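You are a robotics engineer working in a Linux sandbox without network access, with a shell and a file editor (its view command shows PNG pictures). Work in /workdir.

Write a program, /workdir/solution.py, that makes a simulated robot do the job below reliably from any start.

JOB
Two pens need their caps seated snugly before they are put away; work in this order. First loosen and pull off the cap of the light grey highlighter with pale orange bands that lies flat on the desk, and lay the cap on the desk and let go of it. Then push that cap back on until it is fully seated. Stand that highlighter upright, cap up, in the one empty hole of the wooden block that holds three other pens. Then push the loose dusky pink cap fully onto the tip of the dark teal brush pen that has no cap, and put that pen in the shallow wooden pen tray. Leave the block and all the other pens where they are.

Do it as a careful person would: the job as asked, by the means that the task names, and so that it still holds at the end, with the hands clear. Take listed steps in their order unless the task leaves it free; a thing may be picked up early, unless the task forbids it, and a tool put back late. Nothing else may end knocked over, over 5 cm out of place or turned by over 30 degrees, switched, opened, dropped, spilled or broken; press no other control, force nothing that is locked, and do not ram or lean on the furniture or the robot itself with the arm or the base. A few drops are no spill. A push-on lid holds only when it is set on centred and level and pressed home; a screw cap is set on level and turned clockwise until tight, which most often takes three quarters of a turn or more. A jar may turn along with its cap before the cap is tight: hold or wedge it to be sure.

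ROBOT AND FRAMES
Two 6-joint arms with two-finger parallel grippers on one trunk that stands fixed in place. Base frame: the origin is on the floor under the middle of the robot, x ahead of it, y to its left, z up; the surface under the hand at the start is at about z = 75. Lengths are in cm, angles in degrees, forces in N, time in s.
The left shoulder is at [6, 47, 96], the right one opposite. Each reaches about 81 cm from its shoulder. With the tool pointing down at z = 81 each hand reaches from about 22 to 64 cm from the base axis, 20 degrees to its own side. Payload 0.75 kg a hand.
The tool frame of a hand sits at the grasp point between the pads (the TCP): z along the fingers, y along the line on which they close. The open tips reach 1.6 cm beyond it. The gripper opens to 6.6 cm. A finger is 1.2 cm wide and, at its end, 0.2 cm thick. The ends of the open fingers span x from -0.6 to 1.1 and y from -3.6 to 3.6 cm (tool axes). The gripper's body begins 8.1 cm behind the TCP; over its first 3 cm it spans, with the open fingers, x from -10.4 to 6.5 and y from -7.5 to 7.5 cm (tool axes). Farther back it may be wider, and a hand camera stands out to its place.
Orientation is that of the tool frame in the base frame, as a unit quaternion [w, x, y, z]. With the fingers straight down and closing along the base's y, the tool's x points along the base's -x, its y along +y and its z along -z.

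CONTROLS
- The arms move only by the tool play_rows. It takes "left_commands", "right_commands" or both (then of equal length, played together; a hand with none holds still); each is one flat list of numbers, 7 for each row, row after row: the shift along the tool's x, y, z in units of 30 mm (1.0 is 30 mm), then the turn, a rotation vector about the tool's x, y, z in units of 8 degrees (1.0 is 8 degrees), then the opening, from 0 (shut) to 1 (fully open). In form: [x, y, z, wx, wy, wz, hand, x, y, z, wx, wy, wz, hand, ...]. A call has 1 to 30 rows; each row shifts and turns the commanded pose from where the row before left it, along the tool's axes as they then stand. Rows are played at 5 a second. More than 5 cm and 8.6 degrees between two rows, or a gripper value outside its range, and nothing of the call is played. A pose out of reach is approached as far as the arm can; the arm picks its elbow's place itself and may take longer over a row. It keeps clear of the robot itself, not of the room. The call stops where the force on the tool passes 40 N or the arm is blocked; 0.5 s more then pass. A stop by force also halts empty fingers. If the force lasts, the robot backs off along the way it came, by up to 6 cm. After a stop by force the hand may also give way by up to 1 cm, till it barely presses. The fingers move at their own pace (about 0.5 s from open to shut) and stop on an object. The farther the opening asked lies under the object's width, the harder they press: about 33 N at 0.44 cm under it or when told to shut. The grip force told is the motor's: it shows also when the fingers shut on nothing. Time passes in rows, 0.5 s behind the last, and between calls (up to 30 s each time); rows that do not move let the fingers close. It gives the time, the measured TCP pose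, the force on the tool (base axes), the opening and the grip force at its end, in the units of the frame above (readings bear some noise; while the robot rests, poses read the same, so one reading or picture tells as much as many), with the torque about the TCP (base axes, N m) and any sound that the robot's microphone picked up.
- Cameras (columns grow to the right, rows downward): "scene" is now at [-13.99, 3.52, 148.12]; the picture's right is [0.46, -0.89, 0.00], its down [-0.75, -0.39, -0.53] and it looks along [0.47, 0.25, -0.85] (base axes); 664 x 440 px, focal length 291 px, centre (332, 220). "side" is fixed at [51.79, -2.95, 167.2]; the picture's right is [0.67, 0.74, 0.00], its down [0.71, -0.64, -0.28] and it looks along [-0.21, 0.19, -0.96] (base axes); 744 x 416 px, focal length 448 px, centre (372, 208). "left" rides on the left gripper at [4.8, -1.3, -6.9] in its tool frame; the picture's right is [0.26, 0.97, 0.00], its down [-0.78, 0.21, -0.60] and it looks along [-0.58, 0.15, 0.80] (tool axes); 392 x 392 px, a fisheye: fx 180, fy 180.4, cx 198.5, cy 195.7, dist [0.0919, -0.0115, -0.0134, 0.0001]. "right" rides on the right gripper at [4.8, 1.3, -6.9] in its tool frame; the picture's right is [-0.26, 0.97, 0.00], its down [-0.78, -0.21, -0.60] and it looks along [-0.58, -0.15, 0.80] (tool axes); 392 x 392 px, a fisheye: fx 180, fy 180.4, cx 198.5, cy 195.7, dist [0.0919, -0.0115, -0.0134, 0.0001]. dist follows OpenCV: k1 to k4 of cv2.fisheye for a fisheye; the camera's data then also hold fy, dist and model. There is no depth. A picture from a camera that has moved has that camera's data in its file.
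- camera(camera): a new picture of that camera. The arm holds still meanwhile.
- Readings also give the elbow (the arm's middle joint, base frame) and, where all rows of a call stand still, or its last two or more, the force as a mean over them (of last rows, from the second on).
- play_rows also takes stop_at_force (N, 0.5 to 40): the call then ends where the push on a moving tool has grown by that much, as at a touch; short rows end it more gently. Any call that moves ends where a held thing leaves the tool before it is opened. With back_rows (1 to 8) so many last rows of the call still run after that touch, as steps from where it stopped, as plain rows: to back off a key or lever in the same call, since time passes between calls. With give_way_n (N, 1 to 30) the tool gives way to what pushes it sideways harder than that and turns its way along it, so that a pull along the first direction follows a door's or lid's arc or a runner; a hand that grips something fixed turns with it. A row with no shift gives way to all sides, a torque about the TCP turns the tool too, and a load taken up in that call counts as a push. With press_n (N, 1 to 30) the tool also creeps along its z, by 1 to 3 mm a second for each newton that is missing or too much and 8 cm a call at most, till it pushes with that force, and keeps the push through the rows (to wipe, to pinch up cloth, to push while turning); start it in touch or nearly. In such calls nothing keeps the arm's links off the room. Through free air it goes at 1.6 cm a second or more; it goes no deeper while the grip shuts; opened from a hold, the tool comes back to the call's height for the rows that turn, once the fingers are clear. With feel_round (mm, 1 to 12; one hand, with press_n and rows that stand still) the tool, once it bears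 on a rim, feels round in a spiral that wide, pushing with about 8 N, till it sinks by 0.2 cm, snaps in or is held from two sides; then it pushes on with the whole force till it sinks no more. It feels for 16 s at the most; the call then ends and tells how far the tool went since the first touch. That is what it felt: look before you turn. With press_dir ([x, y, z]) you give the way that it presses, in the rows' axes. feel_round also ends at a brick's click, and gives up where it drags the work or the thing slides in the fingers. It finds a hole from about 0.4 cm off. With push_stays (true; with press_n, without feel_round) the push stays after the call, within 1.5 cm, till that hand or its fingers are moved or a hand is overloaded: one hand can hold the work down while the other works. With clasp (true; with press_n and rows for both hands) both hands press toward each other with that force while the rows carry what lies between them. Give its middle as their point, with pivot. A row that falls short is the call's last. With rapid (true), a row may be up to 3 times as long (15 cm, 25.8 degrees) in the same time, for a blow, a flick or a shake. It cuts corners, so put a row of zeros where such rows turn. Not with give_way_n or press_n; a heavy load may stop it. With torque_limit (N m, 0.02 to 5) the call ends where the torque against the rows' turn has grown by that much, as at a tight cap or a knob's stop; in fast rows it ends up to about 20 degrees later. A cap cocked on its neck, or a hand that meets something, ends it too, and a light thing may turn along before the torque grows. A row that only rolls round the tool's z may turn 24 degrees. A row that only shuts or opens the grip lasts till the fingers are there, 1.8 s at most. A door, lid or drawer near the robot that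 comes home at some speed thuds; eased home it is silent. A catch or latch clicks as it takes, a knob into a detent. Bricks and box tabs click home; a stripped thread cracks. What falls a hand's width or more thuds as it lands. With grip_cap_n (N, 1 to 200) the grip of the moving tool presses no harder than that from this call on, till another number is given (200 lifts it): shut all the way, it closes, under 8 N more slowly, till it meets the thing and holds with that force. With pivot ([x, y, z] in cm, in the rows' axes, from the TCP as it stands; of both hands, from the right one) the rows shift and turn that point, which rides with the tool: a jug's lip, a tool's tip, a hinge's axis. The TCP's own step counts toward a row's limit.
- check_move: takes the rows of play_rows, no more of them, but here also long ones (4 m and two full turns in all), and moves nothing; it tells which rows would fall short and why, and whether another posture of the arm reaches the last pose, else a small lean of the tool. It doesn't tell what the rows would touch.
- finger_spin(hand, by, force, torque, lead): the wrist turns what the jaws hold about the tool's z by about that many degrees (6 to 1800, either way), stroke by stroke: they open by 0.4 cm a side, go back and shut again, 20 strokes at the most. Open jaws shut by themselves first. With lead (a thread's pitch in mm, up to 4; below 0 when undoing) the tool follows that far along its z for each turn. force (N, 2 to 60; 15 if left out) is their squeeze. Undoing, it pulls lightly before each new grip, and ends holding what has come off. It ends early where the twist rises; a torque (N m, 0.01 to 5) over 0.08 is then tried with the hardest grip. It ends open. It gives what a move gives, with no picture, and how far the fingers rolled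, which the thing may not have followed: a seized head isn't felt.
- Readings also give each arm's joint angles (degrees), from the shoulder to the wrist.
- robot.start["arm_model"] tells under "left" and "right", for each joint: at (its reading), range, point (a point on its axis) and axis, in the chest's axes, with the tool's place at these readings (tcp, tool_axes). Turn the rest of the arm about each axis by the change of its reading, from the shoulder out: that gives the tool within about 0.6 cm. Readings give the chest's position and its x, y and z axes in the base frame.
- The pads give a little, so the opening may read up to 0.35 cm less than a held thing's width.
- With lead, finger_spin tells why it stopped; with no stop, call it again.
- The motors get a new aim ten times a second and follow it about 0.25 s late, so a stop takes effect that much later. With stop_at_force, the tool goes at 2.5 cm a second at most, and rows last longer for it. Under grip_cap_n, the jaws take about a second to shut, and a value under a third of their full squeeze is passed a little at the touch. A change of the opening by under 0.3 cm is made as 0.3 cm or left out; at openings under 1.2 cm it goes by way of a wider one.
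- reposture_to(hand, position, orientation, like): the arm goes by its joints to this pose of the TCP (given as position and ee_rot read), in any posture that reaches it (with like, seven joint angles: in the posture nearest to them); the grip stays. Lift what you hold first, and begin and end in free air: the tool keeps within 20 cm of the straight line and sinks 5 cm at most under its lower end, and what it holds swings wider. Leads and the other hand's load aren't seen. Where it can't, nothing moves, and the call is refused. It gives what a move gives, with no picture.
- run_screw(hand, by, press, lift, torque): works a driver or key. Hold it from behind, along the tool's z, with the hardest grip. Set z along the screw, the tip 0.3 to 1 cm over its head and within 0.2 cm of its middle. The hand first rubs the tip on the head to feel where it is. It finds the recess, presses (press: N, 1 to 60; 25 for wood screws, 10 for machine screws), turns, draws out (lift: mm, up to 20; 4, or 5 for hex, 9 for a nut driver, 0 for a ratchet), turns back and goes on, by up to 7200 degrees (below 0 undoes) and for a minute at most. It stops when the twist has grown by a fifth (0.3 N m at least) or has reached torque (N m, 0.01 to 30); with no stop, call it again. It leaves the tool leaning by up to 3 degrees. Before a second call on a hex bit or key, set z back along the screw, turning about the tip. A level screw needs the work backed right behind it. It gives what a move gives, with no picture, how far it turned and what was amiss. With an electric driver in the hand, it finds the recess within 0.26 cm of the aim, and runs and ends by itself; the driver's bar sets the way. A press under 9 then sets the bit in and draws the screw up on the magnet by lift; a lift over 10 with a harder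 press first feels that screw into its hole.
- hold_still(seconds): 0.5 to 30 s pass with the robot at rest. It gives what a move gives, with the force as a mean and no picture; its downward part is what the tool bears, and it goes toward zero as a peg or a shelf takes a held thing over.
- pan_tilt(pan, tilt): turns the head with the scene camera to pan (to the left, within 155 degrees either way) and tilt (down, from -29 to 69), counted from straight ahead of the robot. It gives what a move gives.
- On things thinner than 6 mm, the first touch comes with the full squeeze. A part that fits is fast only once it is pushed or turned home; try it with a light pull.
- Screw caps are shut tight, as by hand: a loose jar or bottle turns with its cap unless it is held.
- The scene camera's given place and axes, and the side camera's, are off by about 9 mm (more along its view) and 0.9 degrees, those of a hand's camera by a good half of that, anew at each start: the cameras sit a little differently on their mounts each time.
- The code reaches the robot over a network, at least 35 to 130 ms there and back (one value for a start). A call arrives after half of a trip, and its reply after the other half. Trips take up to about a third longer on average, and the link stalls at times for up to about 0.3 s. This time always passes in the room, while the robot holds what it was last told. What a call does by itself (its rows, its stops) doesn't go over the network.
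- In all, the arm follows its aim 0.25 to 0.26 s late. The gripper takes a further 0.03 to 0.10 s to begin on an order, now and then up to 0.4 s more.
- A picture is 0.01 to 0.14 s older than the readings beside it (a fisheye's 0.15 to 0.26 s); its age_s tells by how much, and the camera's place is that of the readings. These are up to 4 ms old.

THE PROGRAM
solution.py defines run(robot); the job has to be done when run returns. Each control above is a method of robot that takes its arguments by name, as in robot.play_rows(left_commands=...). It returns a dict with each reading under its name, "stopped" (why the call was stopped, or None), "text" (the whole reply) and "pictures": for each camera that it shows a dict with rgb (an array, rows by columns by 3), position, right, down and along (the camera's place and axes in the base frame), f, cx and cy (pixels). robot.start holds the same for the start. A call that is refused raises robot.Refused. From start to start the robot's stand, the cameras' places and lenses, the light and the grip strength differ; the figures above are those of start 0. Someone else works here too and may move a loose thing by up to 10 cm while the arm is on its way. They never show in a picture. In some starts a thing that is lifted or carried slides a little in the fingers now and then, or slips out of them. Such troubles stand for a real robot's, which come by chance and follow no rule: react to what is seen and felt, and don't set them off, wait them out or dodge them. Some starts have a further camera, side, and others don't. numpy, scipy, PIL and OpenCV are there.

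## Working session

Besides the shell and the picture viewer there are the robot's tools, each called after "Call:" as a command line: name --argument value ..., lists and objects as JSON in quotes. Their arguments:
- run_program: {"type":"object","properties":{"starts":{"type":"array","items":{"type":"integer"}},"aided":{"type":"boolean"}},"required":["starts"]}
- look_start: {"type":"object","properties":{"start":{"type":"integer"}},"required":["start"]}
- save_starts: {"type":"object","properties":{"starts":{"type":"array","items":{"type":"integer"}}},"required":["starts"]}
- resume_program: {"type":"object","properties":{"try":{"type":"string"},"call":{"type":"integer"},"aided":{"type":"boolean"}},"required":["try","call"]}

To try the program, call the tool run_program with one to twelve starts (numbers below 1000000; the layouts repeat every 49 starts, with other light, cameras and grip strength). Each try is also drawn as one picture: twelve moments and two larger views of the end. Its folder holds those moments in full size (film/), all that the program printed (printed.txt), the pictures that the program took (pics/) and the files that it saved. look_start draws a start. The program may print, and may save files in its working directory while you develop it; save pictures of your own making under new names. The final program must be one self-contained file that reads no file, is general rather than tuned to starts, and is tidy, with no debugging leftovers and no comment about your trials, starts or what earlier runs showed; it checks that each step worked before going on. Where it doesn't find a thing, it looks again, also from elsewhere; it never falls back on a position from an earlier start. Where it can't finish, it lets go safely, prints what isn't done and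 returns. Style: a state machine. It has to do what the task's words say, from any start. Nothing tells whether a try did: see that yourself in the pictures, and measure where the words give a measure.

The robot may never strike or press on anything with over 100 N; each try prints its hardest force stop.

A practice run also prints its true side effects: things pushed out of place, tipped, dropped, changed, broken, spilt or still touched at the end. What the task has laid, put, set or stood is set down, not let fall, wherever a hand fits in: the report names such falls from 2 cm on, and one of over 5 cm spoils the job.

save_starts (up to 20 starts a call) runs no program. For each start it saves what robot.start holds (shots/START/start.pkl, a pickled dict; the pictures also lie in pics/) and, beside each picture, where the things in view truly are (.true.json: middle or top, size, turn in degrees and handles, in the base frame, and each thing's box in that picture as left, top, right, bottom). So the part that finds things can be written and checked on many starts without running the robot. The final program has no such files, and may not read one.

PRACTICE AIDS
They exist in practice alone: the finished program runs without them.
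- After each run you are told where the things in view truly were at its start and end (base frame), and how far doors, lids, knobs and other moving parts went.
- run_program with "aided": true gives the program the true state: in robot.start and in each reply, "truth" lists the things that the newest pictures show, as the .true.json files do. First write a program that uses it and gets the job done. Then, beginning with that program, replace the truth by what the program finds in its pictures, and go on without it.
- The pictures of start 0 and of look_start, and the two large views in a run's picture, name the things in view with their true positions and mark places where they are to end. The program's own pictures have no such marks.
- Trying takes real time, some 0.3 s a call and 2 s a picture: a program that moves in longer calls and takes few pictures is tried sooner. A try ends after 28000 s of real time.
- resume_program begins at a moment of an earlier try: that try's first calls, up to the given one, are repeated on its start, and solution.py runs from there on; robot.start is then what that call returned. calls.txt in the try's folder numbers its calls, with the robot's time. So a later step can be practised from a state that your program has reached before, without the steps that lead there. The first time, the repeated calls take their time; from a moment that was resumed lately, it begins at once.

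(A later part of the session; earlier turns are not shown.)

```bash
cd /workdir/dev; cat p_find.py
```

```text
# ---------------------------------------------------------------- the things and where they are

# Where along a thing it may be pinched, which of its ends is on the camera's side, and how the hand may lean.
Grasp = namedtuple("Grasp", "places facing leans", defaults=[(28, 20, 10)])


class Cap:
    """A loose thing. It lies at a pose on the desk, or has a hold in a hand."""

    def __init__(self, name, pieces, colour, grasp):
        self.name, self.pieces, self.colour, self.grasp = name, pieces, colour, grasp
        self.forms = {False: (Rod(pieces), Rod(pieces, alone=True))}  # by "capped": its shape, and what tells it apart
        self.capped, self.in_doubt = False, False
        self.pose = self.hold = self.first_hold = None
        self.last_place, self.wrong_places = None, []

    @property
    def shape(self):
        return self.forms[self.capped][0]

    @property
    def middle(self):
        return self.pose.point(self.shape.centre)

    def balls(self, pose):
        along = np.linspace(self.shape.back, self.shape.front, 9)
        return np.c_[pose.point(np.outer(along, EX)), np.full(9, self.shape.radius)]

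    def unlikely(self, place):
        """What speaks against the thing's lying at a place, in points of a score."""
        far = 0.0 if self.last_place is None else min(norm((place - self.last_place)[:2]), 30)
        return 0.004 * far + 0.2 * sum(norm(place - wrong) < 3.5 for wrong in self.wrong_places)


class Pen(Cap):
    def __init__(self, name, barrel, tip, cap, colour, grasp):
        super().__init__(name, barrel, colour, grasp)
        self.cap, self.tip, self.tip_length = cap, tip, tip[-1][1]
        self.forms = {capped: (Rod(barrel + front), Rod([p for p in barrel if p[0] > -3] + front, behind=None))
                      for capped, front in ((False, tip), (True, cap.pieces))}

    def with_cap_at(self, gap):
        """What shows of the pen and of its cap while the cap's mouth is so far from the shoulder."""
        if gap > self.tip_length:
            return self.forms[False][0], self.cap.shape
        pieces = self.pieces + [piece for piece in self.tip if piece[1] < gap + 0.3]
        return Rod(pieces, before=None), Rod(self.cap.pieces, behind=WOOD if gap > self.tip[-1][0] else pieces[-1][4])

    def above_hole(self, depth):
        """What shows of the pen while its foot is so deep in a hole."""
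        start = self.shape.back + max(depth, 0)
        pieces = [(max(p[0], start), *p[1:]) for p in self.shape.pieces if p[1] > start + 0.2]
        return Rod(pieces, behind=WOOD if depth < 0 else None)


class Holder:
    """The block or the tray."""

    def __init__(self, name):
        self.name, self.known = name, False
        self.pose = self.shape = None


CELL = 1 / 3
DESK_CELLS = np.moveaxis(np.mgrid[18:70:CELL, -47:47:CELL], 0, -1)


class TopView:
    """The desk as from straight above, at some height over it, with colours as steps from that of the wood."""

    def __init__(self, view, above):
        self.places = np.dstack([DESK_CELLS, np.full(DESK_CELLS.shape[:2], DESK + above)])
        pixels = view.pixels(self.places)
        features, self.clear = view.sample(view.features, pixels), view.sample(view.clear, pixels) > 0.9
        seen = features[self.clear]
        usual = np.median(seen[seen[:, 1] <= np.median(seen[:, 1])], axis=0)
        wooden = self.clear & (np.linalg.norm(features - usual, axis=-1) < 0.3)
        share = ndimage.gaussian_filter(wooden * 1.0, 4 / CELL)[..., None]
        wood = ndimage.gaussian_filter(features * wooden[..., None], (4 / CELL, 4 / CELL, 0))
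        self.steps = features - (wood + 0.02 * usual) / (share + 0.02)

    def streaks(self, colour):
        """The cells that show a narrow thing of a colour."""
        strength = self.steps @ unit(colour)
        ridge = ndimage.gaussian_filter(strength, 0.7) - ndimage.gaussian_filter(strength, 2.5)
        return self.clear & (likeness(self.steps, np.array(colour)) > 0.3) & (ridge > 0.1 * norm(colour))

    def bare(self):
        return self.clear & (np.linalg.norm(ndimage.gaussian_filter(self.steps, (1, 1, 0)), axis=-1) < 0.22)


def search(view, shape, anchor, places, count):
    """The best level poses of a shape that put its anchor point near one of the places: (score, pose)."""
    if not len(places):
        return []
    places = places[::1 + len(places) // 1000]
    turns = np.array([rotation(UP * angle) for angle in rad(np.arange(0, 360, 6.0))])
    origins, turns = (places[:, None] - turns @ anchor).reshape(-1, 3), np.tile(turns, (len(places), 1, 1))
    scores, middles, found = view.score(shape, origins, turns), origins + turns @ shape.centre, []
    for _ in range(count):
        k = scores.argmax()
        found.append(view.climb(shape, Pose(origins[k], turns[k]), (0.8, 0.4, 0, 0, 0, 4), pull=0.003, seeds=200))
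        scores[(np.linalg.norm(middles - middles[k], axis=1) < 3) & (turns[:, :, 0] @ turns[k, :, 0] > 0.9)] = -1
    return found


def best_of(matches):
    return max(matches, key=lambda match: match[0], default=(-np.inf, None))


def inside(points, pose, half):
    """Whether points lie over a rectangle."""
    return (np.abs(pose.local(points)[..., :2]) < half[:2]).all(-1)


class Desk:
    """What is known about the desk."""

    def __init__(self):
        marker_cap = Cap("highlighter's cap", MARKER_CAP, SLATE, Grasp((2.1,), -1))
        brush_cap = Cap("pink cap", BRUSH_CAP, PINK, Grasp((2.8,), -1))
        self.marker = Pen("highlighter", MARKER_BARREL, MARKER_TIP, marker_cap, GREY, Grasp((-3.5, -4.2, -5.0), 1))
        self.brush = Pen("brush pen", BRUSH_BARREL, BRUSH_TIP, brush_cap, TEAL, Grasp((-2.2, -1.6, -3.2), 1))
        self.marker.capped = True
        self.block, self.tray = Holder("block"), Holder("tray")
        self.hole = None  # where along the block its empty hole is
        self.lane = None  # from where to where across the tray its floor is free
        self.bare = None  # the cells where nothing lies

    def things(self):
        return [self.marker, self.marker.cap, self.brush, self.brush.cap]

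    def boxes(self, filled=False):
        """The obstacles, with the block's hole empty or filled: {name: (pose, half size)}."""
        if self.block.pose is None or self.tray.pose is None:
            return {"unseen": (level((50, 0, DESK), 0), np.array([28, 60, 16.0]))}
        block, pens = self.block.pose, HOLES if filled else HOLES[HOLES != self.hole]
        return {"block": (block.shifted(-BLOCK_HALF[2] * UP), BLOCK_HALF),
                "pens": (slid(block, (pens[0] + pens[-1]) / 2).shifted(UP * PENS_ABOVE / 2),
                         np.array([(pens[-1] - pens[0]) / 2 + 0.7, 0.9, PENS_ABOVE / 2])),
                "tray": (self.tray.pose.shifted(-UP * TRAY_RIM / 2), np.r_[TRAY_HALF + 0.5, TRAY_RIM / 2])}

    def find_holders(self, view):
        """Looks for the block and the tray unless they are known, and tells whether both are."""
        if not self.block.known:
            self.find_block(view)
        if not self.tray.known:
            self.find_tray(view)
        return self.block.known and self.tray.known

    def find_block(self, view):
        top = TopView(view, 2 * BLOCK_HALF[2] + 4)
        places, matches = top.places[top.streaks(DARK)], []
        for _, pose in search(view, block_shape(HOLES[0]), np.array([HOLES[-1], 0, 4]), places, 5):
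            matches += [(*view.climb(block_shape(hole), slid(pose, shift), (0.4, 0.5, 0, 0, 0, 6), 0.003, 200), hole)
                        for hole, shift in product(HOLES, (0, -2.6))]
        for _, pose, _ in sorted(matches, key=lambda match: match[0])[-1:]:
            matches += [(*view.climb(block_shape(hole), pose, (1.5, 1.0, 0, 0, 0, 15), 0.001, 4000), hole)
                        for hole in HOLES]
        score, *found = best_of(matches)
        if score > 0.5:
            self.block.pose, self.hole = found
            self.block.shape, self.block.known = block_shape(self.hole), True

    def find_tray(self, view):
        """Finds the tray and, where it is not as it was seen before, the free lane of its floor."""
        top = TopView(view, TRAY_RIM)
        pens = top.places.reshape(-1, 3)[ndimage.gaussian_filter(top.streaks(TEAL) * 1.0, 4 / CELL).argmax()]
        places = top.places[::2, ::2].reshape(-1, 3)
        places = places[np.linalg.norm(places - pens, axis=1) < 9]
        score, seen = best_of(view.climb(WHOLE_RIM, pose, (1.0, 1.0, 1.5, 0, 0, 2), 0.001)
                              for _, pose in search(view, WHOLE_RIM, np.zeros(3), places, 8))
        if score < 0.52:
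            return
        ray = seen.p - view.camera.place().p
        pose, self.tray.known = seen.shifted(ray * (DESK + TRAY_RIM - seen.p[2]) / ray[2]), True
        if self.tray.pose and norm(pose.p - self.tray.pose.p) < 3:
            return
        floor = pose.local(top.places[inside(top.places, pose, TRAY_HALF - [4, 1.5]) & ~top.bare()])[:, 1]
        counts, steps = np.histogram(floor, np.arange(-TRAY_HALF[1], TRAY_HALF[1] + 0.1, 0.5))
        taken = np.r_[-TRAY_HALF[1], steps[:-1][counts > 2 / CELL ** 2] + 0.25, TRAY_HALF[1]]
        widest = np.diff(taken).argmax()
        self.lane = taken[widest:widest + 2]
        self.tray.pose, self.tray.shape = pose, tray_shape(self.lane)

    def with_other_pens(self, places, margin):
        """Whether places are in the block or, within a margin, in the filled part of the tray."""
        across_tray = self.tray.pose.local(places)[..., 1]
        in_lane = (across_tray > self.lane[0] + margin) & (across_tray < self.lane[1] - margin)
        return (inside(places, self.block.pose, BLOCK_HALF)
                | inside(places, self.tray.pose, TRAY_HALF + margin) & ~in_lane)

    def find(self, thing, view, near=None):
        """Looks for a thing, anywhere or only near a place, and notes where it most likely lies."""
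        shape, margin = thing.shape, 0.6 if near is None else 3.0
        top = TopView(view, shape.radius)
        places = top.places[top.streaks(thing.colour)]
        places = places[~self.with_other_pens(places, margin)]
        if near is not None:
            places = places[np.linalg.norm(places - near, axis=1) < 14]
        alone = Rod(shape.pieces, alone=True)
        _, pose = best_of((view.rate(alone, pose) - thing.unlikely(pose.point(shape.centre)), pose)
                          for score, pose in search(view, shape, shape.centre, places, 24)
                          if score > 0.33 and not self.with_other_pens(pose.point(shape.centre), margin))
        thing.pose = pose or thing.pose
        return pose is not None

    def mouth(self):
        return self.block.pose.point(self.hole * EX)

    def marker_at_hole(self):
        """Whether the highlighter was last had over the hole."""
        return self.marker.last_place is not None and norm((self.marker.last_place - self.mouth())[:2]) < 3

    def clearance(self):
        """A function that tells how far points on the desk are from everything else."""
        places = np.dstack([DESK_CELLS, np.full(DESK_CELLS.shape[:2], DESK)])
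        free = (self.bare & ~inside(places, self.tray.pose, TRAY_HALF + 0.5)
                & ~inside(places, self.block.pose, BLOCK_HALF + 3))
        for thing in self.things():
            for ball in thing.balls(thing.pose) if thing.pose else []:
                free &= np.linalg.norm(places - ball[:3], axis=-1) > 1.5
        distance = ndimage.distance_transform_edt(np.pad(free, 1))[1:-1, 1:-1] * CELL
        return lambda points: ndimage.map_coordinates(distance, (points[:, :2] - DESK_CELLS[0, 0]).T / CELL, order=1)
```

```bash
cd /workdir/dev; cat p_work.py
```

```text
# ---------------------------------------------------------------- looking with the hands

HAND_SLACK, HOLD_SLACK = (0.8, 0.8, 0.8, 3, 3, 3), (0.4, 0.08, 0.15, 0, 3, 1.2)
FAR, NEAR, IN_HAND = (1.8, 1.8, 1.2, 0, 4, 5), (0.7, 0.6, 0.6, 0, 3, 3), (0.9, 0.08, 0.2, 0, 5, 1.2)
SURE = 0.6  # the share of its outline that a thing has to show before it is picked up


class Look:
    """Pictures from hand cameras, and the hands and their loads as bodies that the pictures place."""

    def __init__(self, rig, *arms):
        self.hands = {arm: Body(arm.hand, HAND_SLACK) for arm in arms}
        self.views, self.loads, self.sights = {}, {}, []
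        for arm in arms:
            picture = rig.robot.camera(camera=arm.side)["pictures"][arm.side]
            self.views[arm] = View(picture, Body(arm.mount, parent=self.hands[arm]))
            for sign in (1, -1):
                self.views[arm].hide(arm.hand.point((FINGER_HULL + EY * arm.width / 2) * [1, sign, 1]))
            if arm.load:
                self.loads[arm] = self.held(arm.load, self.hands[arm])

    @staticmethod
    def held(thing, hand):
        """A held thing as a body. It may slide in the fingers, but tends to keep the angle at which it was taken."""
        grip = Body(slid(thing.first_hold, thing.first_hold.local(PINCH)[0]), HOLD_SLACK, hand)
        pinched = thing.hold.local(PINCH)[0]
        grip.pose = slid(thing.hold, pinched)
        return Body(slid(HERE, -pinched), parent=grip)

    def add(self, arm, shape, body, seen):
        """Fits all bodies anew, with a shape that shows in one hand's picture as if it were at a pose."""
        sight = Sight(self.views[arm], shape, body)
        sight.measure(seen, 2.5)
        self.sights.append(sight)
        fit(self.sights)

    def see(self, arm, shape, body, slack, least=0.0, name=None):
        """Looks for a shape about its body, and adds it if it shows so well. One with a name has to."""
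        score, seen = self.views[arm].climb(shape, body.place(), slack)
        if score >= least:
            self.add(arm, shape, body, seen)
        elif name:
            raise Trouble(f"the {name} does not show where it should be")
        return score >= least

    def see_holder(self, arm, holder, body, slack, least=0.3):
        holder.known = False
        holder.known = self.see(arm, holder.shape, body, slack, least, holder.name)

    def see_load(self, arm, shape=None):
        return self.see(arm, shape or arm.load.shape, self.loads[arm], IN_HAND, 0.25, arm.load.name)

    def keep(self):
        """Takes over what the pictures have shown of the hands and their holds."""
        for arm, hand in self.hands.items():
            arm.bias = arm.pose.inverse() * hand.pose
            if arm.load:
                arm.load.hold = upright(hand.pose.inverse() * self.loads[arm].place(), -UP)


def calibrate(arm, sightings):
    """Finds how a hand's camera sits on its mount from the fingertips in its pictures: (picture, opening)."""
    slack = (0.5, 0.5, 0.5, 0.3, 0.3, 0.3)
    tool = Body(HERE, slack)
    sights = [Sight(View(picture, Body(arm.mount)), fingertips(width), tool) for picture, width in sightings]
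    for sight in sights:
        sight.measure(sight.view.climb(sight.shape, HERE, slack)[1], 2.5)
    fit(sights)
    arm.mount = tool.pose.inverse() * arm.mount


# ---------------------------------------------------------------- picking up and laying down

def hold_for(place, facing, lean):
    """The pose of a rod in a hand that pinches it at a place along it."""
    axes = grasp_frame(facing * EX, -UP, lean)
    return Pose(place * EX - axes @ PINCH, axes).inverse()


def centred(hold, depth=None):
    """A hold as the shut fingers leave it: midway between them, and maybe at a depth beyond PINCH."""
    pinched = hold.local(PINCH)[0]
    axis = unit(hold.R[:, 0] * [1, 0, 1])
    middle = hold.point(pinched * EX) * [1, 0, 1]
    pose = upright(Pose(middle, np.column_stack([axis, EY, np.cross(axis, EY)])), -UP)
    return slid(pose if depth is None else Pose(PINCH - depth * pose.R[:, 2], pose.R), -pinched)


Pick = namedtuple("Pick", "ease arm hold roll")


class Hands:
    """Picks things up from the desk and lays them down."""

    def __init__(self, rig, desk):
        self.rig, self.desk = rig, desk
        self.chance, self.failures = np.random.default_rng(0), 0

    def whim(self):
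        """A little chance in the choice among good ways, so that a step that has failed is tried another way."""
        return 3.0 * min(self.failures, 2) * self.chance.uniform()

    def ease(self, arm, goal, width=None):
        """How well an arm can take a pose: the degrees left to its limits, less where it comes near something."""
        q = arm.chain.posture(goal)
        if q is None:
            return -90.0
        room = self.rig.room(arm.balls(q, width, loaded=False), but="tray")
        return min(arm.chain.margin(q), 20.0) - 15 * max(0.0, 1.2 - room)

    def plan_pick(self, arm, pose, grasp):
        """The easiest way to pinch a rod that lies at a pose."""
        best = Pick(-np.inf, arm, None, 0)
        for (rank, place), lean, roll in product(enumerate(grasp.places), grasp.leans, (0, 10, -10, 18, -18)):
            cost = 2.0 * rank + 0.25 * (28 - lean) + 0.35 * abs(roll) + self.whim()
            if 20 - cost > best.ease:
                hold, rod = hold_for(place, grasp.facing, lean), rolled(upright(pose, UP), roll)
                ease = min(self.ease(arm, rod.shifted(above * rod.R[:, 2]) * hold.inverse(), width)
                           for above, width in ((0, 2.4), (8, 5.5)))
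                worth = min(ease, 8) + 0.2 * ease + 8 - cost
                if ease > 4 and worth > best.ease:
                    best = Pick(worth, arm, hold, roll)
        return best

    @staticmethod
    def match(view, thing):
        """The best match of a thing about its pose, either way round: score, capped, pose as thought, pose as seen."""
        matches = []
        for capped, turned in product(thing.forms if thing.in_doubt else [thing.capped], (False, True)):
            shape, mark = thing.forms[capped]
            thought = thing.pose.turned(rotation(UP * np.pi * turned), thing.middle)
            score, seen = view.climb(shape, thought, FAR)
            matches.append(((score + view.rate(mark, seen)) / 2 - 0.03 * turned, capped, thought, seen))
        return best_of(matches)

    def recognise(self, arm, thing):
        """From above a thing: checks that it is the right one, and finds how it lies."""
        look = Look(self.rig, arm)
        view = look.views[arm]
        score, capped, thought, seen = self.match(view, thing)
        if score < SURE:
            thing.in_doubt = True
            score, capped, thought, seen = self.match(view, thing)
        if score < SURE:
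            thing.wrong_places.append(thing.middle)
            if self.desk.find(thing, view, thing.middle):
                score, capped, thought, seen = self.match(view, thing)
        if score < SURE:
            raise Trouble(f"the {thing.name} does not lie where it was seen")
        thing.capped, thing.in_doubt, thing.wrong_places = capped, False, []
        body = Body(thought, (1.0, 1.0, 0.03, 0, 0.5, 4))
        look.add(arm, thing.shape, body, seen)
        look.keep()
        thing.pose = body.pose
        thing.last_place = thing.middle

    def over(self, thing, pick, above):
        rod = rolled(upright(thing.pose, UP), pick.roll)
        return rod.shifted(above * rod.R[:, 2]) * pick.hold.inverse()

    def hover(self, thing, pick):
        """Goes over a thing and looks. Tells whether it is as it was thought to be."""
        arm, goal, capped = pick.arm, self.over(thing, pick, 8), thing.capped
        self.rig.grip(arm, 5.5)
        self.rig.travel(arm, goal, self.over(thing, pick, 0))
        self.recognise(arm, thing)
        far, turn = goal.gap(self.over(thing, pick, 8))
        in_reach = arm.chain.margin(arm.chain.posture(self.over(thing, pick, 0) * arm.bias.inverse())) > 3.5
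        return far < 3 and turn < 12 and in_reach and capped == thing.capped

    def pinch(self, thing, pick):
        """Comes down on a thing by sight, shuts the fingers with their tips on the desk and lifts it."""
        rig, arm = self.rig, pick.arm
        for above, width in ((3.5, 4.5), (1.3, 2.8)):
            rig.grip(arm, width)
            rig.move({arm: self.over(thing, pick, above)}, 0.25, 2)
            look, body = Look(rig, arm), Body(thing.pose, (0.3, 0.3, 0.03, 0, 0.5, 2))
            look.see(arm, thing.shape, body, NEAR, 0.45, thing.name)
            look.keep()
            thing.pose = body.pose
        rig.move({arm: self.over(thing, pick, 1.0)}, 0.15, 2)
        rig.move({arm: self.over(thing, pick, -0.1)}, free=False)
        rig.play({arm: [arm.rest(arm.q, -8 * UP)] * 2})
        rig.grip(arm, 0)
        thing.hold = thing.first_hold = centred(arm.hand.inverse() * thing.pose, 0.1)
        thing.pose = None
        if not arm.pinches:
            raise Trouble(f"the fingers missed the {thing.name}")
        arm.load = thing
        rig.move({arm: arm.hand.shifted(4.5 * UP)}, free=False)
        look = Look(rig, arm)
        look.see_load(arm)
        look.keep()

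    def any_pick(self, thing):
        """The easiest way for any empty hand to pinch a thing anywhere."""
        shape = thing.shape
        places = shape.centre[0] + np.array([0, -0.25, 0.25, -0.45, 0.45]) * (shape.front - shape.back - 2)
        pick = best_of(self.plan_pick(arm, thing.pose, Grasp(places, facing))
                       for arm in self.rig.arms if not arm.load for facing in (1, -1))
        if pick[0] == -np.inf:
            thing.wrong_places.append(thing.middle)
            raise Trouble(f"the {thing.name} is out of reach")
        return pick

    def bring_in_reach(self, arm, thing, grasp):
        """Where an arm cannot pinch a thing as it lies, any hand lays it elsewhere."""
        if thing.pose is None:
            raise Trouble(f"the {thing.name} has yet to be found")
        for _ in range(4):
            if self.plan_pick(arm, thing.pose, grasp).hold:
                return
            pick = self.any_pick(thing)
            if self.hover(thing, pick):
                self.pinch(thing, pick)
                self.lay(pick.arm, (arm, grasp))
        raise Trouble(f"the {thing.name} cannot be brought in reach")

    def take(self, arm, thing, grasp=None):
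        grasp = grasp or thing.grasp
        for _ in range(4):
            if arm.load is not thing:
                self.bring_in_reach(arm, thing, grasp)
                pick = self.plan_pick(arm, thing.pose, grasp)
                if self.hover(thing, pick):
                    self.pinch(thing, pick)
        if arm.load is not thing:
            raise Trouble(f"the {thing.name} is not as it was seen")

    @staticmethod
    def lose(arm):
        """Notes that an arm's load has left the fingers."""
        thing, arm.load = arm.load, None
        thing.last_place, thing.in_doubt = (arm.hand * thing.hold).point(thing.shape.centre), True

    def free_place(self, arm, then):
        """A pose on the open desk for an arm's load, from which (arm, grasp) can take it again."""
        thing, other = arm.load, self.rig.other(arm)
        clearance, others, now = self.desk.clearance(), other.balls(other.q), (arm.hand * thing.hold).p
        options = []
        for x, y, turn in product(range(26, 50, 3), range(-30, 50, 3), range(0, 360, 30)):
            pose = slid(level((x, y, DESK + thing.shape.radius), turn), -thing.shape.centre[0])
            room = clearance(thing.balls(pose)).min()
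            if room > 3:
                options.append((2 * min(room, 7) - 0.15 * norm(pose.p - now) + self.whim(), pose))
        best = (-np.inf, None)
        for worth, pose in sorted(options, key=lambda option: -option[0]):
            if worth + 20 < best[0] + 4:
                break
            goal = pose * thing.hold.inverse()
            ease = self.ease(arm, goal)
            if ease < 2 or worth + ease < best[0]:
                continue
            crowded = ball_gap(arm.balls(arm.chain.posture(goal)), others) < 3
            worth += min(ease, self.plan_pick(then[0], pose, then[1]).ease) - 4 * crowded
            best = best_of([best, (worth, pose)])
        if best[1] is None:
            raise Trouble(f"there is no place for the {thing.name}")
        return best[1]

    def lay(self, arm, then=None):
        """Lays an arm's load on the open desk."""
        thing = arm.load
        pose = self.free_place(arm, then or (arm, Grasp((thing.hold.local(PINCH)[0],), np.sign(thing.hold.R[0, 0]))))
        self.rig.travel(arm, pose.shifted(3.5 * UP) * thing.hold.inverse(), pose * thing.hold.inverse())
        self.set_down(arm, pose)
        self.recognise(arm, thing)

    def lay_here(self, arm):
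        """Lays an arm's load on whatever is under it."""
        thing = arm.load
        now = arm.hand * thing.hold
        pose = level(np.r_[now.p[:2], DESK + thing.shape.radius], np.degrees(np.arctan2(now.R[1, 0], now.R[0, 0])))
        self.rig.move({arm: Pose(now.p, pose.R) * thing.hold.inverse()}, free=False)
        self.set_down(arm, pose)

    def set_down(self, arm, pose):
        self.lower(arm, pose)
        self.release(arm, pose)

    def lower(self, arm, pose):
        """Lowers an arm's load till it rests near a pose. Tells how far above that pose the fingers hold it."""
        goal = pose * arm.load.hold.inverse()
        if not self.rig.touch_down(arm, goal, 3.5):
            raise Trouble(f"nothing bears the {arm.load.name}")
        return arm.hand.point(PINCH)[2] - goal.point(PINCH)[2]

    def release(self, arm, pose):
        """Lets go of a load that rests near a pose, and rises."""
        thing = arm.load
        lying = arm.hand * thing.hold
        arm.bias = arm.pose.inverse() * arm.hand.shifted(UP * (pose.p[2] - lying.point(thing.shape.centre)[2]))
        thing.pose, arm.load = Pose(np.r_[lying.p[:2], pose.p[2]], pose.R), None
        self.rig.grip(arm, arm.width + 1.2)
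        self.rig.move({arm: arm.hand.shifted(3 * UP)}, free=False)
        self.rig.grip(arm, 5.5)
        self.rig.move({arm: arm.hand.shifted(3 * UP)})
```

```bash
cd /workdir/dev; cat p_job.py; cat t28.py; cat t34.py
```

```text
# ---------------------------------------------------------------- the job

class Job:
    """The state machine. Each state does one step, checks it and names the next state.

    prepare, survey, uncap, lay_cap, recap, stand, clear,
    survey, cap_brush, put_in_tray, clear,
    survey, review, inspect, clear.
    After any trouble: recover, clear, survey, and on with the first step that is not done.
    """

    STEPS = {"uncap": "pull the cap off the highlighter", "lay_cap": "lay that cap on the desk",
             "recap": "push that cap back on", "stand": "stand the highlighter in the block",
             "cap_brush": "push the pink cap onto the brush pen", "put_in_tray": "put the brush pen in the tray",
             "review": "see that the brush pen lies in the tray", "inspect": "see that the highlighter still stands"}
    TRIES = 6

    def __init__(self, robot):
        self.robot, self.desk = robot, Desk()
        self.rig = Rig(robot, self.desk.boxes())
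        self.hands = Hands(self.rig, self.desk)
        self.left, self.right = self.rig.arms
        self.todo, self.failures = list(self.STEPS), Counter()
        self.troubles = (Trouble, robot.Refused, np.linalg.LinAlgError)

    def run(self):
        state = "prepare"
        while state:
            self.hands.failures = self.failures[len(self.todo)]
            try:
                state = getattr(self, state)()
            except self.troubles as trouble:
                print(f"{state}: {trouble}")
                self.failures[len(self.todo)] += 1
                state = "recover" if self.failures[len(self.todo)] < self.TRIES else "give_up"

    def done(self, step):
        self.todo.remove(step)
        return self.todo[0] if self.todo else "clear"

    def pen(self):
        """The pen that the next step is about."""
        return self.desk.marker if "stand" in self.todo else self.desk.brush

    def is_capping(self, arm):
        """Whether an arm's load is a pen whose tip may be in the cap that the other one holds."""
        return isinstance(arm.load, Pen) and Capping(self.hands, arm.load, arm).joined()

    def views(self):
        """Views of the desk: from the head, turned this way and that, then from the hands."""
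        for pan, tilt in ((5, 52), (-15, 60), (25, 60)):
            self.rig.read(self.robot.pan_tilt(pan=pan, tilt=tilt))
            picture = self.robot.camera(camera="scene")["pictures"]["scene"]
            yield View(picture, Body(camera_pose(picture)))
        for arm, y in ((self.right, -12), (self.left, 24), (self.right, 0)):
            self.rig.grip(arm, 6.6)
            self.rig.travel(arm, Pose((36, y, 101), grasp_frame(EX, -UP, 30)))
            yield Look(self.rig, arm).views[arm]
            self.rig.park(arm)

    def prepare(self):
        """Takes the hands out of the head's sight and finds how their cameras sit."""
        start = self.robot.start
        for arm in self.rig.arms:
            self.rig.grip(arm, 6.6)
            self.rig.park(arm)
            calibrate(arm, [(start["pictures"][arm.side], start[arm.side + "_gripper_width"]),
                            (self.robot.camera(camera=arm.side)["pictures"][arm.side], arm.width)])
        return "survey"

    def survey(self):
        """Finds the block, the tray and the loose things that the next step needs."""
        desk, pen = self.desk, self.pen()
        for thing in desk.things():
            thing.pose = None
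        desk.tray.known = False
        wanted = [pen] if pen.capped or pen.in_doubt else [pen, pen.cap]
        for count, view in enumerate(self.views()):
            if count == 0:
                desk.bare = TopView(view, 0).bare()
            if not desk.find_holders(view):
                continue
            self.rig.boxes = desk.boxes(filled=pen is desk.brush)
            if all([thing.pose or desk.find(thing, view) for thing in wanted]):
                return "examine" if pen.in_doubt else self.todo[0]
        missing = [holder for holder in (desk.block, desk.tray) if not holder.known]
        missing += [thing for thing in wanted if thing.pose is None]
        raise Trouble(f"the {missing[0].name} is not to be seen")

    def examine(self):
        """Looks from close by whether a pen that left the fingers has its cap on."""
        pen = self.pen()
        self.hands.hover(pen, self.hands.any_pick(pen))
        capping = {"stand": "recap", "put_in_tray": "cap_brush"}.get(self.todo[0])
        if capping and not pen.capped:
            self.todo.insert(0, capping)
        return "clear"

    def uncap(self):
        marker = self.desk.marker
        self.hands.take(self.right, marker)
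        if marker.capped:
            capping = Capping(self.hands, marker, self.right)
            capping.clasp()
            capping.pull_off()
        return self.done("uncap")

    def lay_cap(self):
        cap = self.desk.marker.cap
        self.hands.take(self.left, cap)
        self.hands.lay(self.left, (self.left, cap.grasp))
        return self.done("lay_cap")

    def seat_cap(self, pen, arm):
        """Ends with the capped pen in an arm's hand. A cap that may be only loosely on is first taken off."""
        capping, other = Capping(self.hands, pen, arm), self.rig.other(arm)
        if not pen.capped:
            self.hands.bring_in_reach(other, pen.cap, pen.cap.grasp)
        self.hands.take(arm, pen)
        if pen.capped:
            capping.clasp()
            capping.pull_off()
        else:
            self.hands.take(other, pen.cap)
            capping.meet()
        capping.thread()
        capping.press()

    def recap(self):
        self.seat_cap(self.desk.marker, self.right)
        return self.done("recap")

    def stand(self):
        arm, standing = self.right, Standing(self.hands, self.right)
        if arm.load:
            self.rig.park(self.left)
            self.hands.lay(arm, (arm, STANDING_GRASP))
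        self.hands.take(arm, self.desk.marker, STANDING_GRASP)
        standing.watch()
        standing.insert()
        standing.let_go()
        self.done("stand")
        return "clear"

    def cap_brush(self):
        self.seat_cap(self.desk.brush, self.left)
        return self.done("cap_brush")

    def put_in_tray(self):
        self.rig.park(self.right)
        self.hands.take(self.left, self.desk.brush)
        Laying(self.hands, self.left).lay()
        self.done("put_in_tray")
        return "clear"

    def review(self):
        """Checks that the survey has shown the whole brush pen in the tray."""
        pen = self.desk.brush
        if not inside(pen.balls(pen.pose)[:, :3], self.desk.tray.pose, TRAY_HALF + [2.0, 0]).all():
            self.todo.insert(0, "put_in_tray")
            raise Trouble("the brush pen does not lie in the tray")
        return self.done("review")

    def inspect(self):
        """Looks from close by whether the highlighter stands in the block."""
        standing = Standing(self.hands, self.right)
        standing.watch()
        if not standing.stands():
            self.desk.marker.last_place = None
            if "stand" not in self.todo:
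                self.todo.insert(0, "stand")
            raise Trouble("the highlighter does not stand in the block")
        self.done(self.todo[0])
        return "clear"

    def clear(self):
        """Takes the empty hands away from the things and out of the head's sight."""
        self.rig.boxes = self.desk.boxes(filled=True)
        for arm in self.rig.arms:
            self.rig.park(arm)
        if not self.todo:
            return None
        at_hole = self.todo[0] == "inspect" or self.todo[0] == "stand" and self.desk.marker_at_hole()
        return "inspect" if at_hole else "survey"

    def recover(self):
        """Parts what the hands hold from whatever it is in, and lays it on the desk."""
        rig, hands = self.rig, self.hands
        rig.read(self.robot.hold_still(seconds=0.5))
        rig.boxes = self.desk.boxes(filled=True)
        for arm in rig.arms:
            if arm.emptied and self.is_capping(arm):
                Capping(hands, arm.load, arm).hand_over()
            elif arm.emptied:
                hands.lose(arm)
        for arm in rig.arms:
            if not arm.load:
                rig.withdraw(arm)
            elif self.is_capping(arm):
                Capping(hands, arm.load, arm).draw_apart()
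            elif arm.load is self.desk.marker:
                Standing(hands, arm).lift_out()
        for arm in sorted(rig.arms, key=lambda arm: bool(arm.load)):
            if arm.load:
                hands.lay(arm)
            rig.park(arm)
        return "clear"

    def give_up(self):
        """Lets go of what is still held, on the desk, and tells what is left."""
        with suppress(*self.troubles):
            self.recover()
        for arm in self.rig.arms:
            with suppress(*self.troubles):
                if arm.load:
                    self.hands.lay_here(arm)
                self.rig.park(arm)
        print("Not done:", "; ".join(self.STEPS[step] for step in self.todo) or "take the hands away")


def run(robot):
    Job(robot).run()
from lib import *
from types import SimpleNamespace as NS
st = start(5)
class R: start = st
desk = Desk(); 
for s in (-10, -5, 0):
    desk.block.pose = level((52, 8 + s, 80.8), 90); desk.hole = -3.9; desk.tray.pose = level((33, 26 + s, 76.6), 0)
    rig = Rig(R, desk.boxes(True)); h = Hands(rig, desk)
    for name, arm, thing, y, x0 in (('brush', rig.left, desk.brush, 23 + s, 54), ('marker', rig.right, desk.marker, -3 + s, 54.2)):
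        out = []
        for dx in (-3, -1.5, 0, 1.5, 3):
            thing.pose = slid(level((x0 + dx, y, 75.5), 180 * (name == "brush")), -(thing.forms[False][0].centre[0]))
            p = h.plan_pick(arm, thing.pose, thing.grasp)
            if p.hold:
                m = [round(arm.chain.margin(arm.chain.posture(h.over(thing, p, a)))) for a in (0, 8)]
                out.append(f"{p.hold.local(PINCH)[0]:.1f}/{np.degrees(np.arcsin(abs(p.hold.R[2,0]))):.0f}/{p.roll} m{m}")
            else: out.append('none')
        print(s, name, out)
from lib import *
st = start(0); nominal = tool(st, 'left').inverse() * campose(st['pictures']['left'])
for d in sorted(glob.glob('/workdir/runs/03[167]*')):
    fs = sorted(glob.glob(d + '/pics/*_left.json'), key=lambda f: int(os.path.basename(f).split('_')[0]))
    low = []
    for f in fs:
        h = campose(json.load(open(f))) * nominal.inverse(); p = h.point(PINCH)
        if p[0] > 47 and p[2] < 78: low.append((p, np.degrees(np.arcsin(h.R[2, 1]))))
    print(os.path.basename(d), *(f'{p} roll {r:.0f}' for p, r in low[:1]), 'SLIP' * ('slipped' in open(d + '/printed.txt').read()))
```

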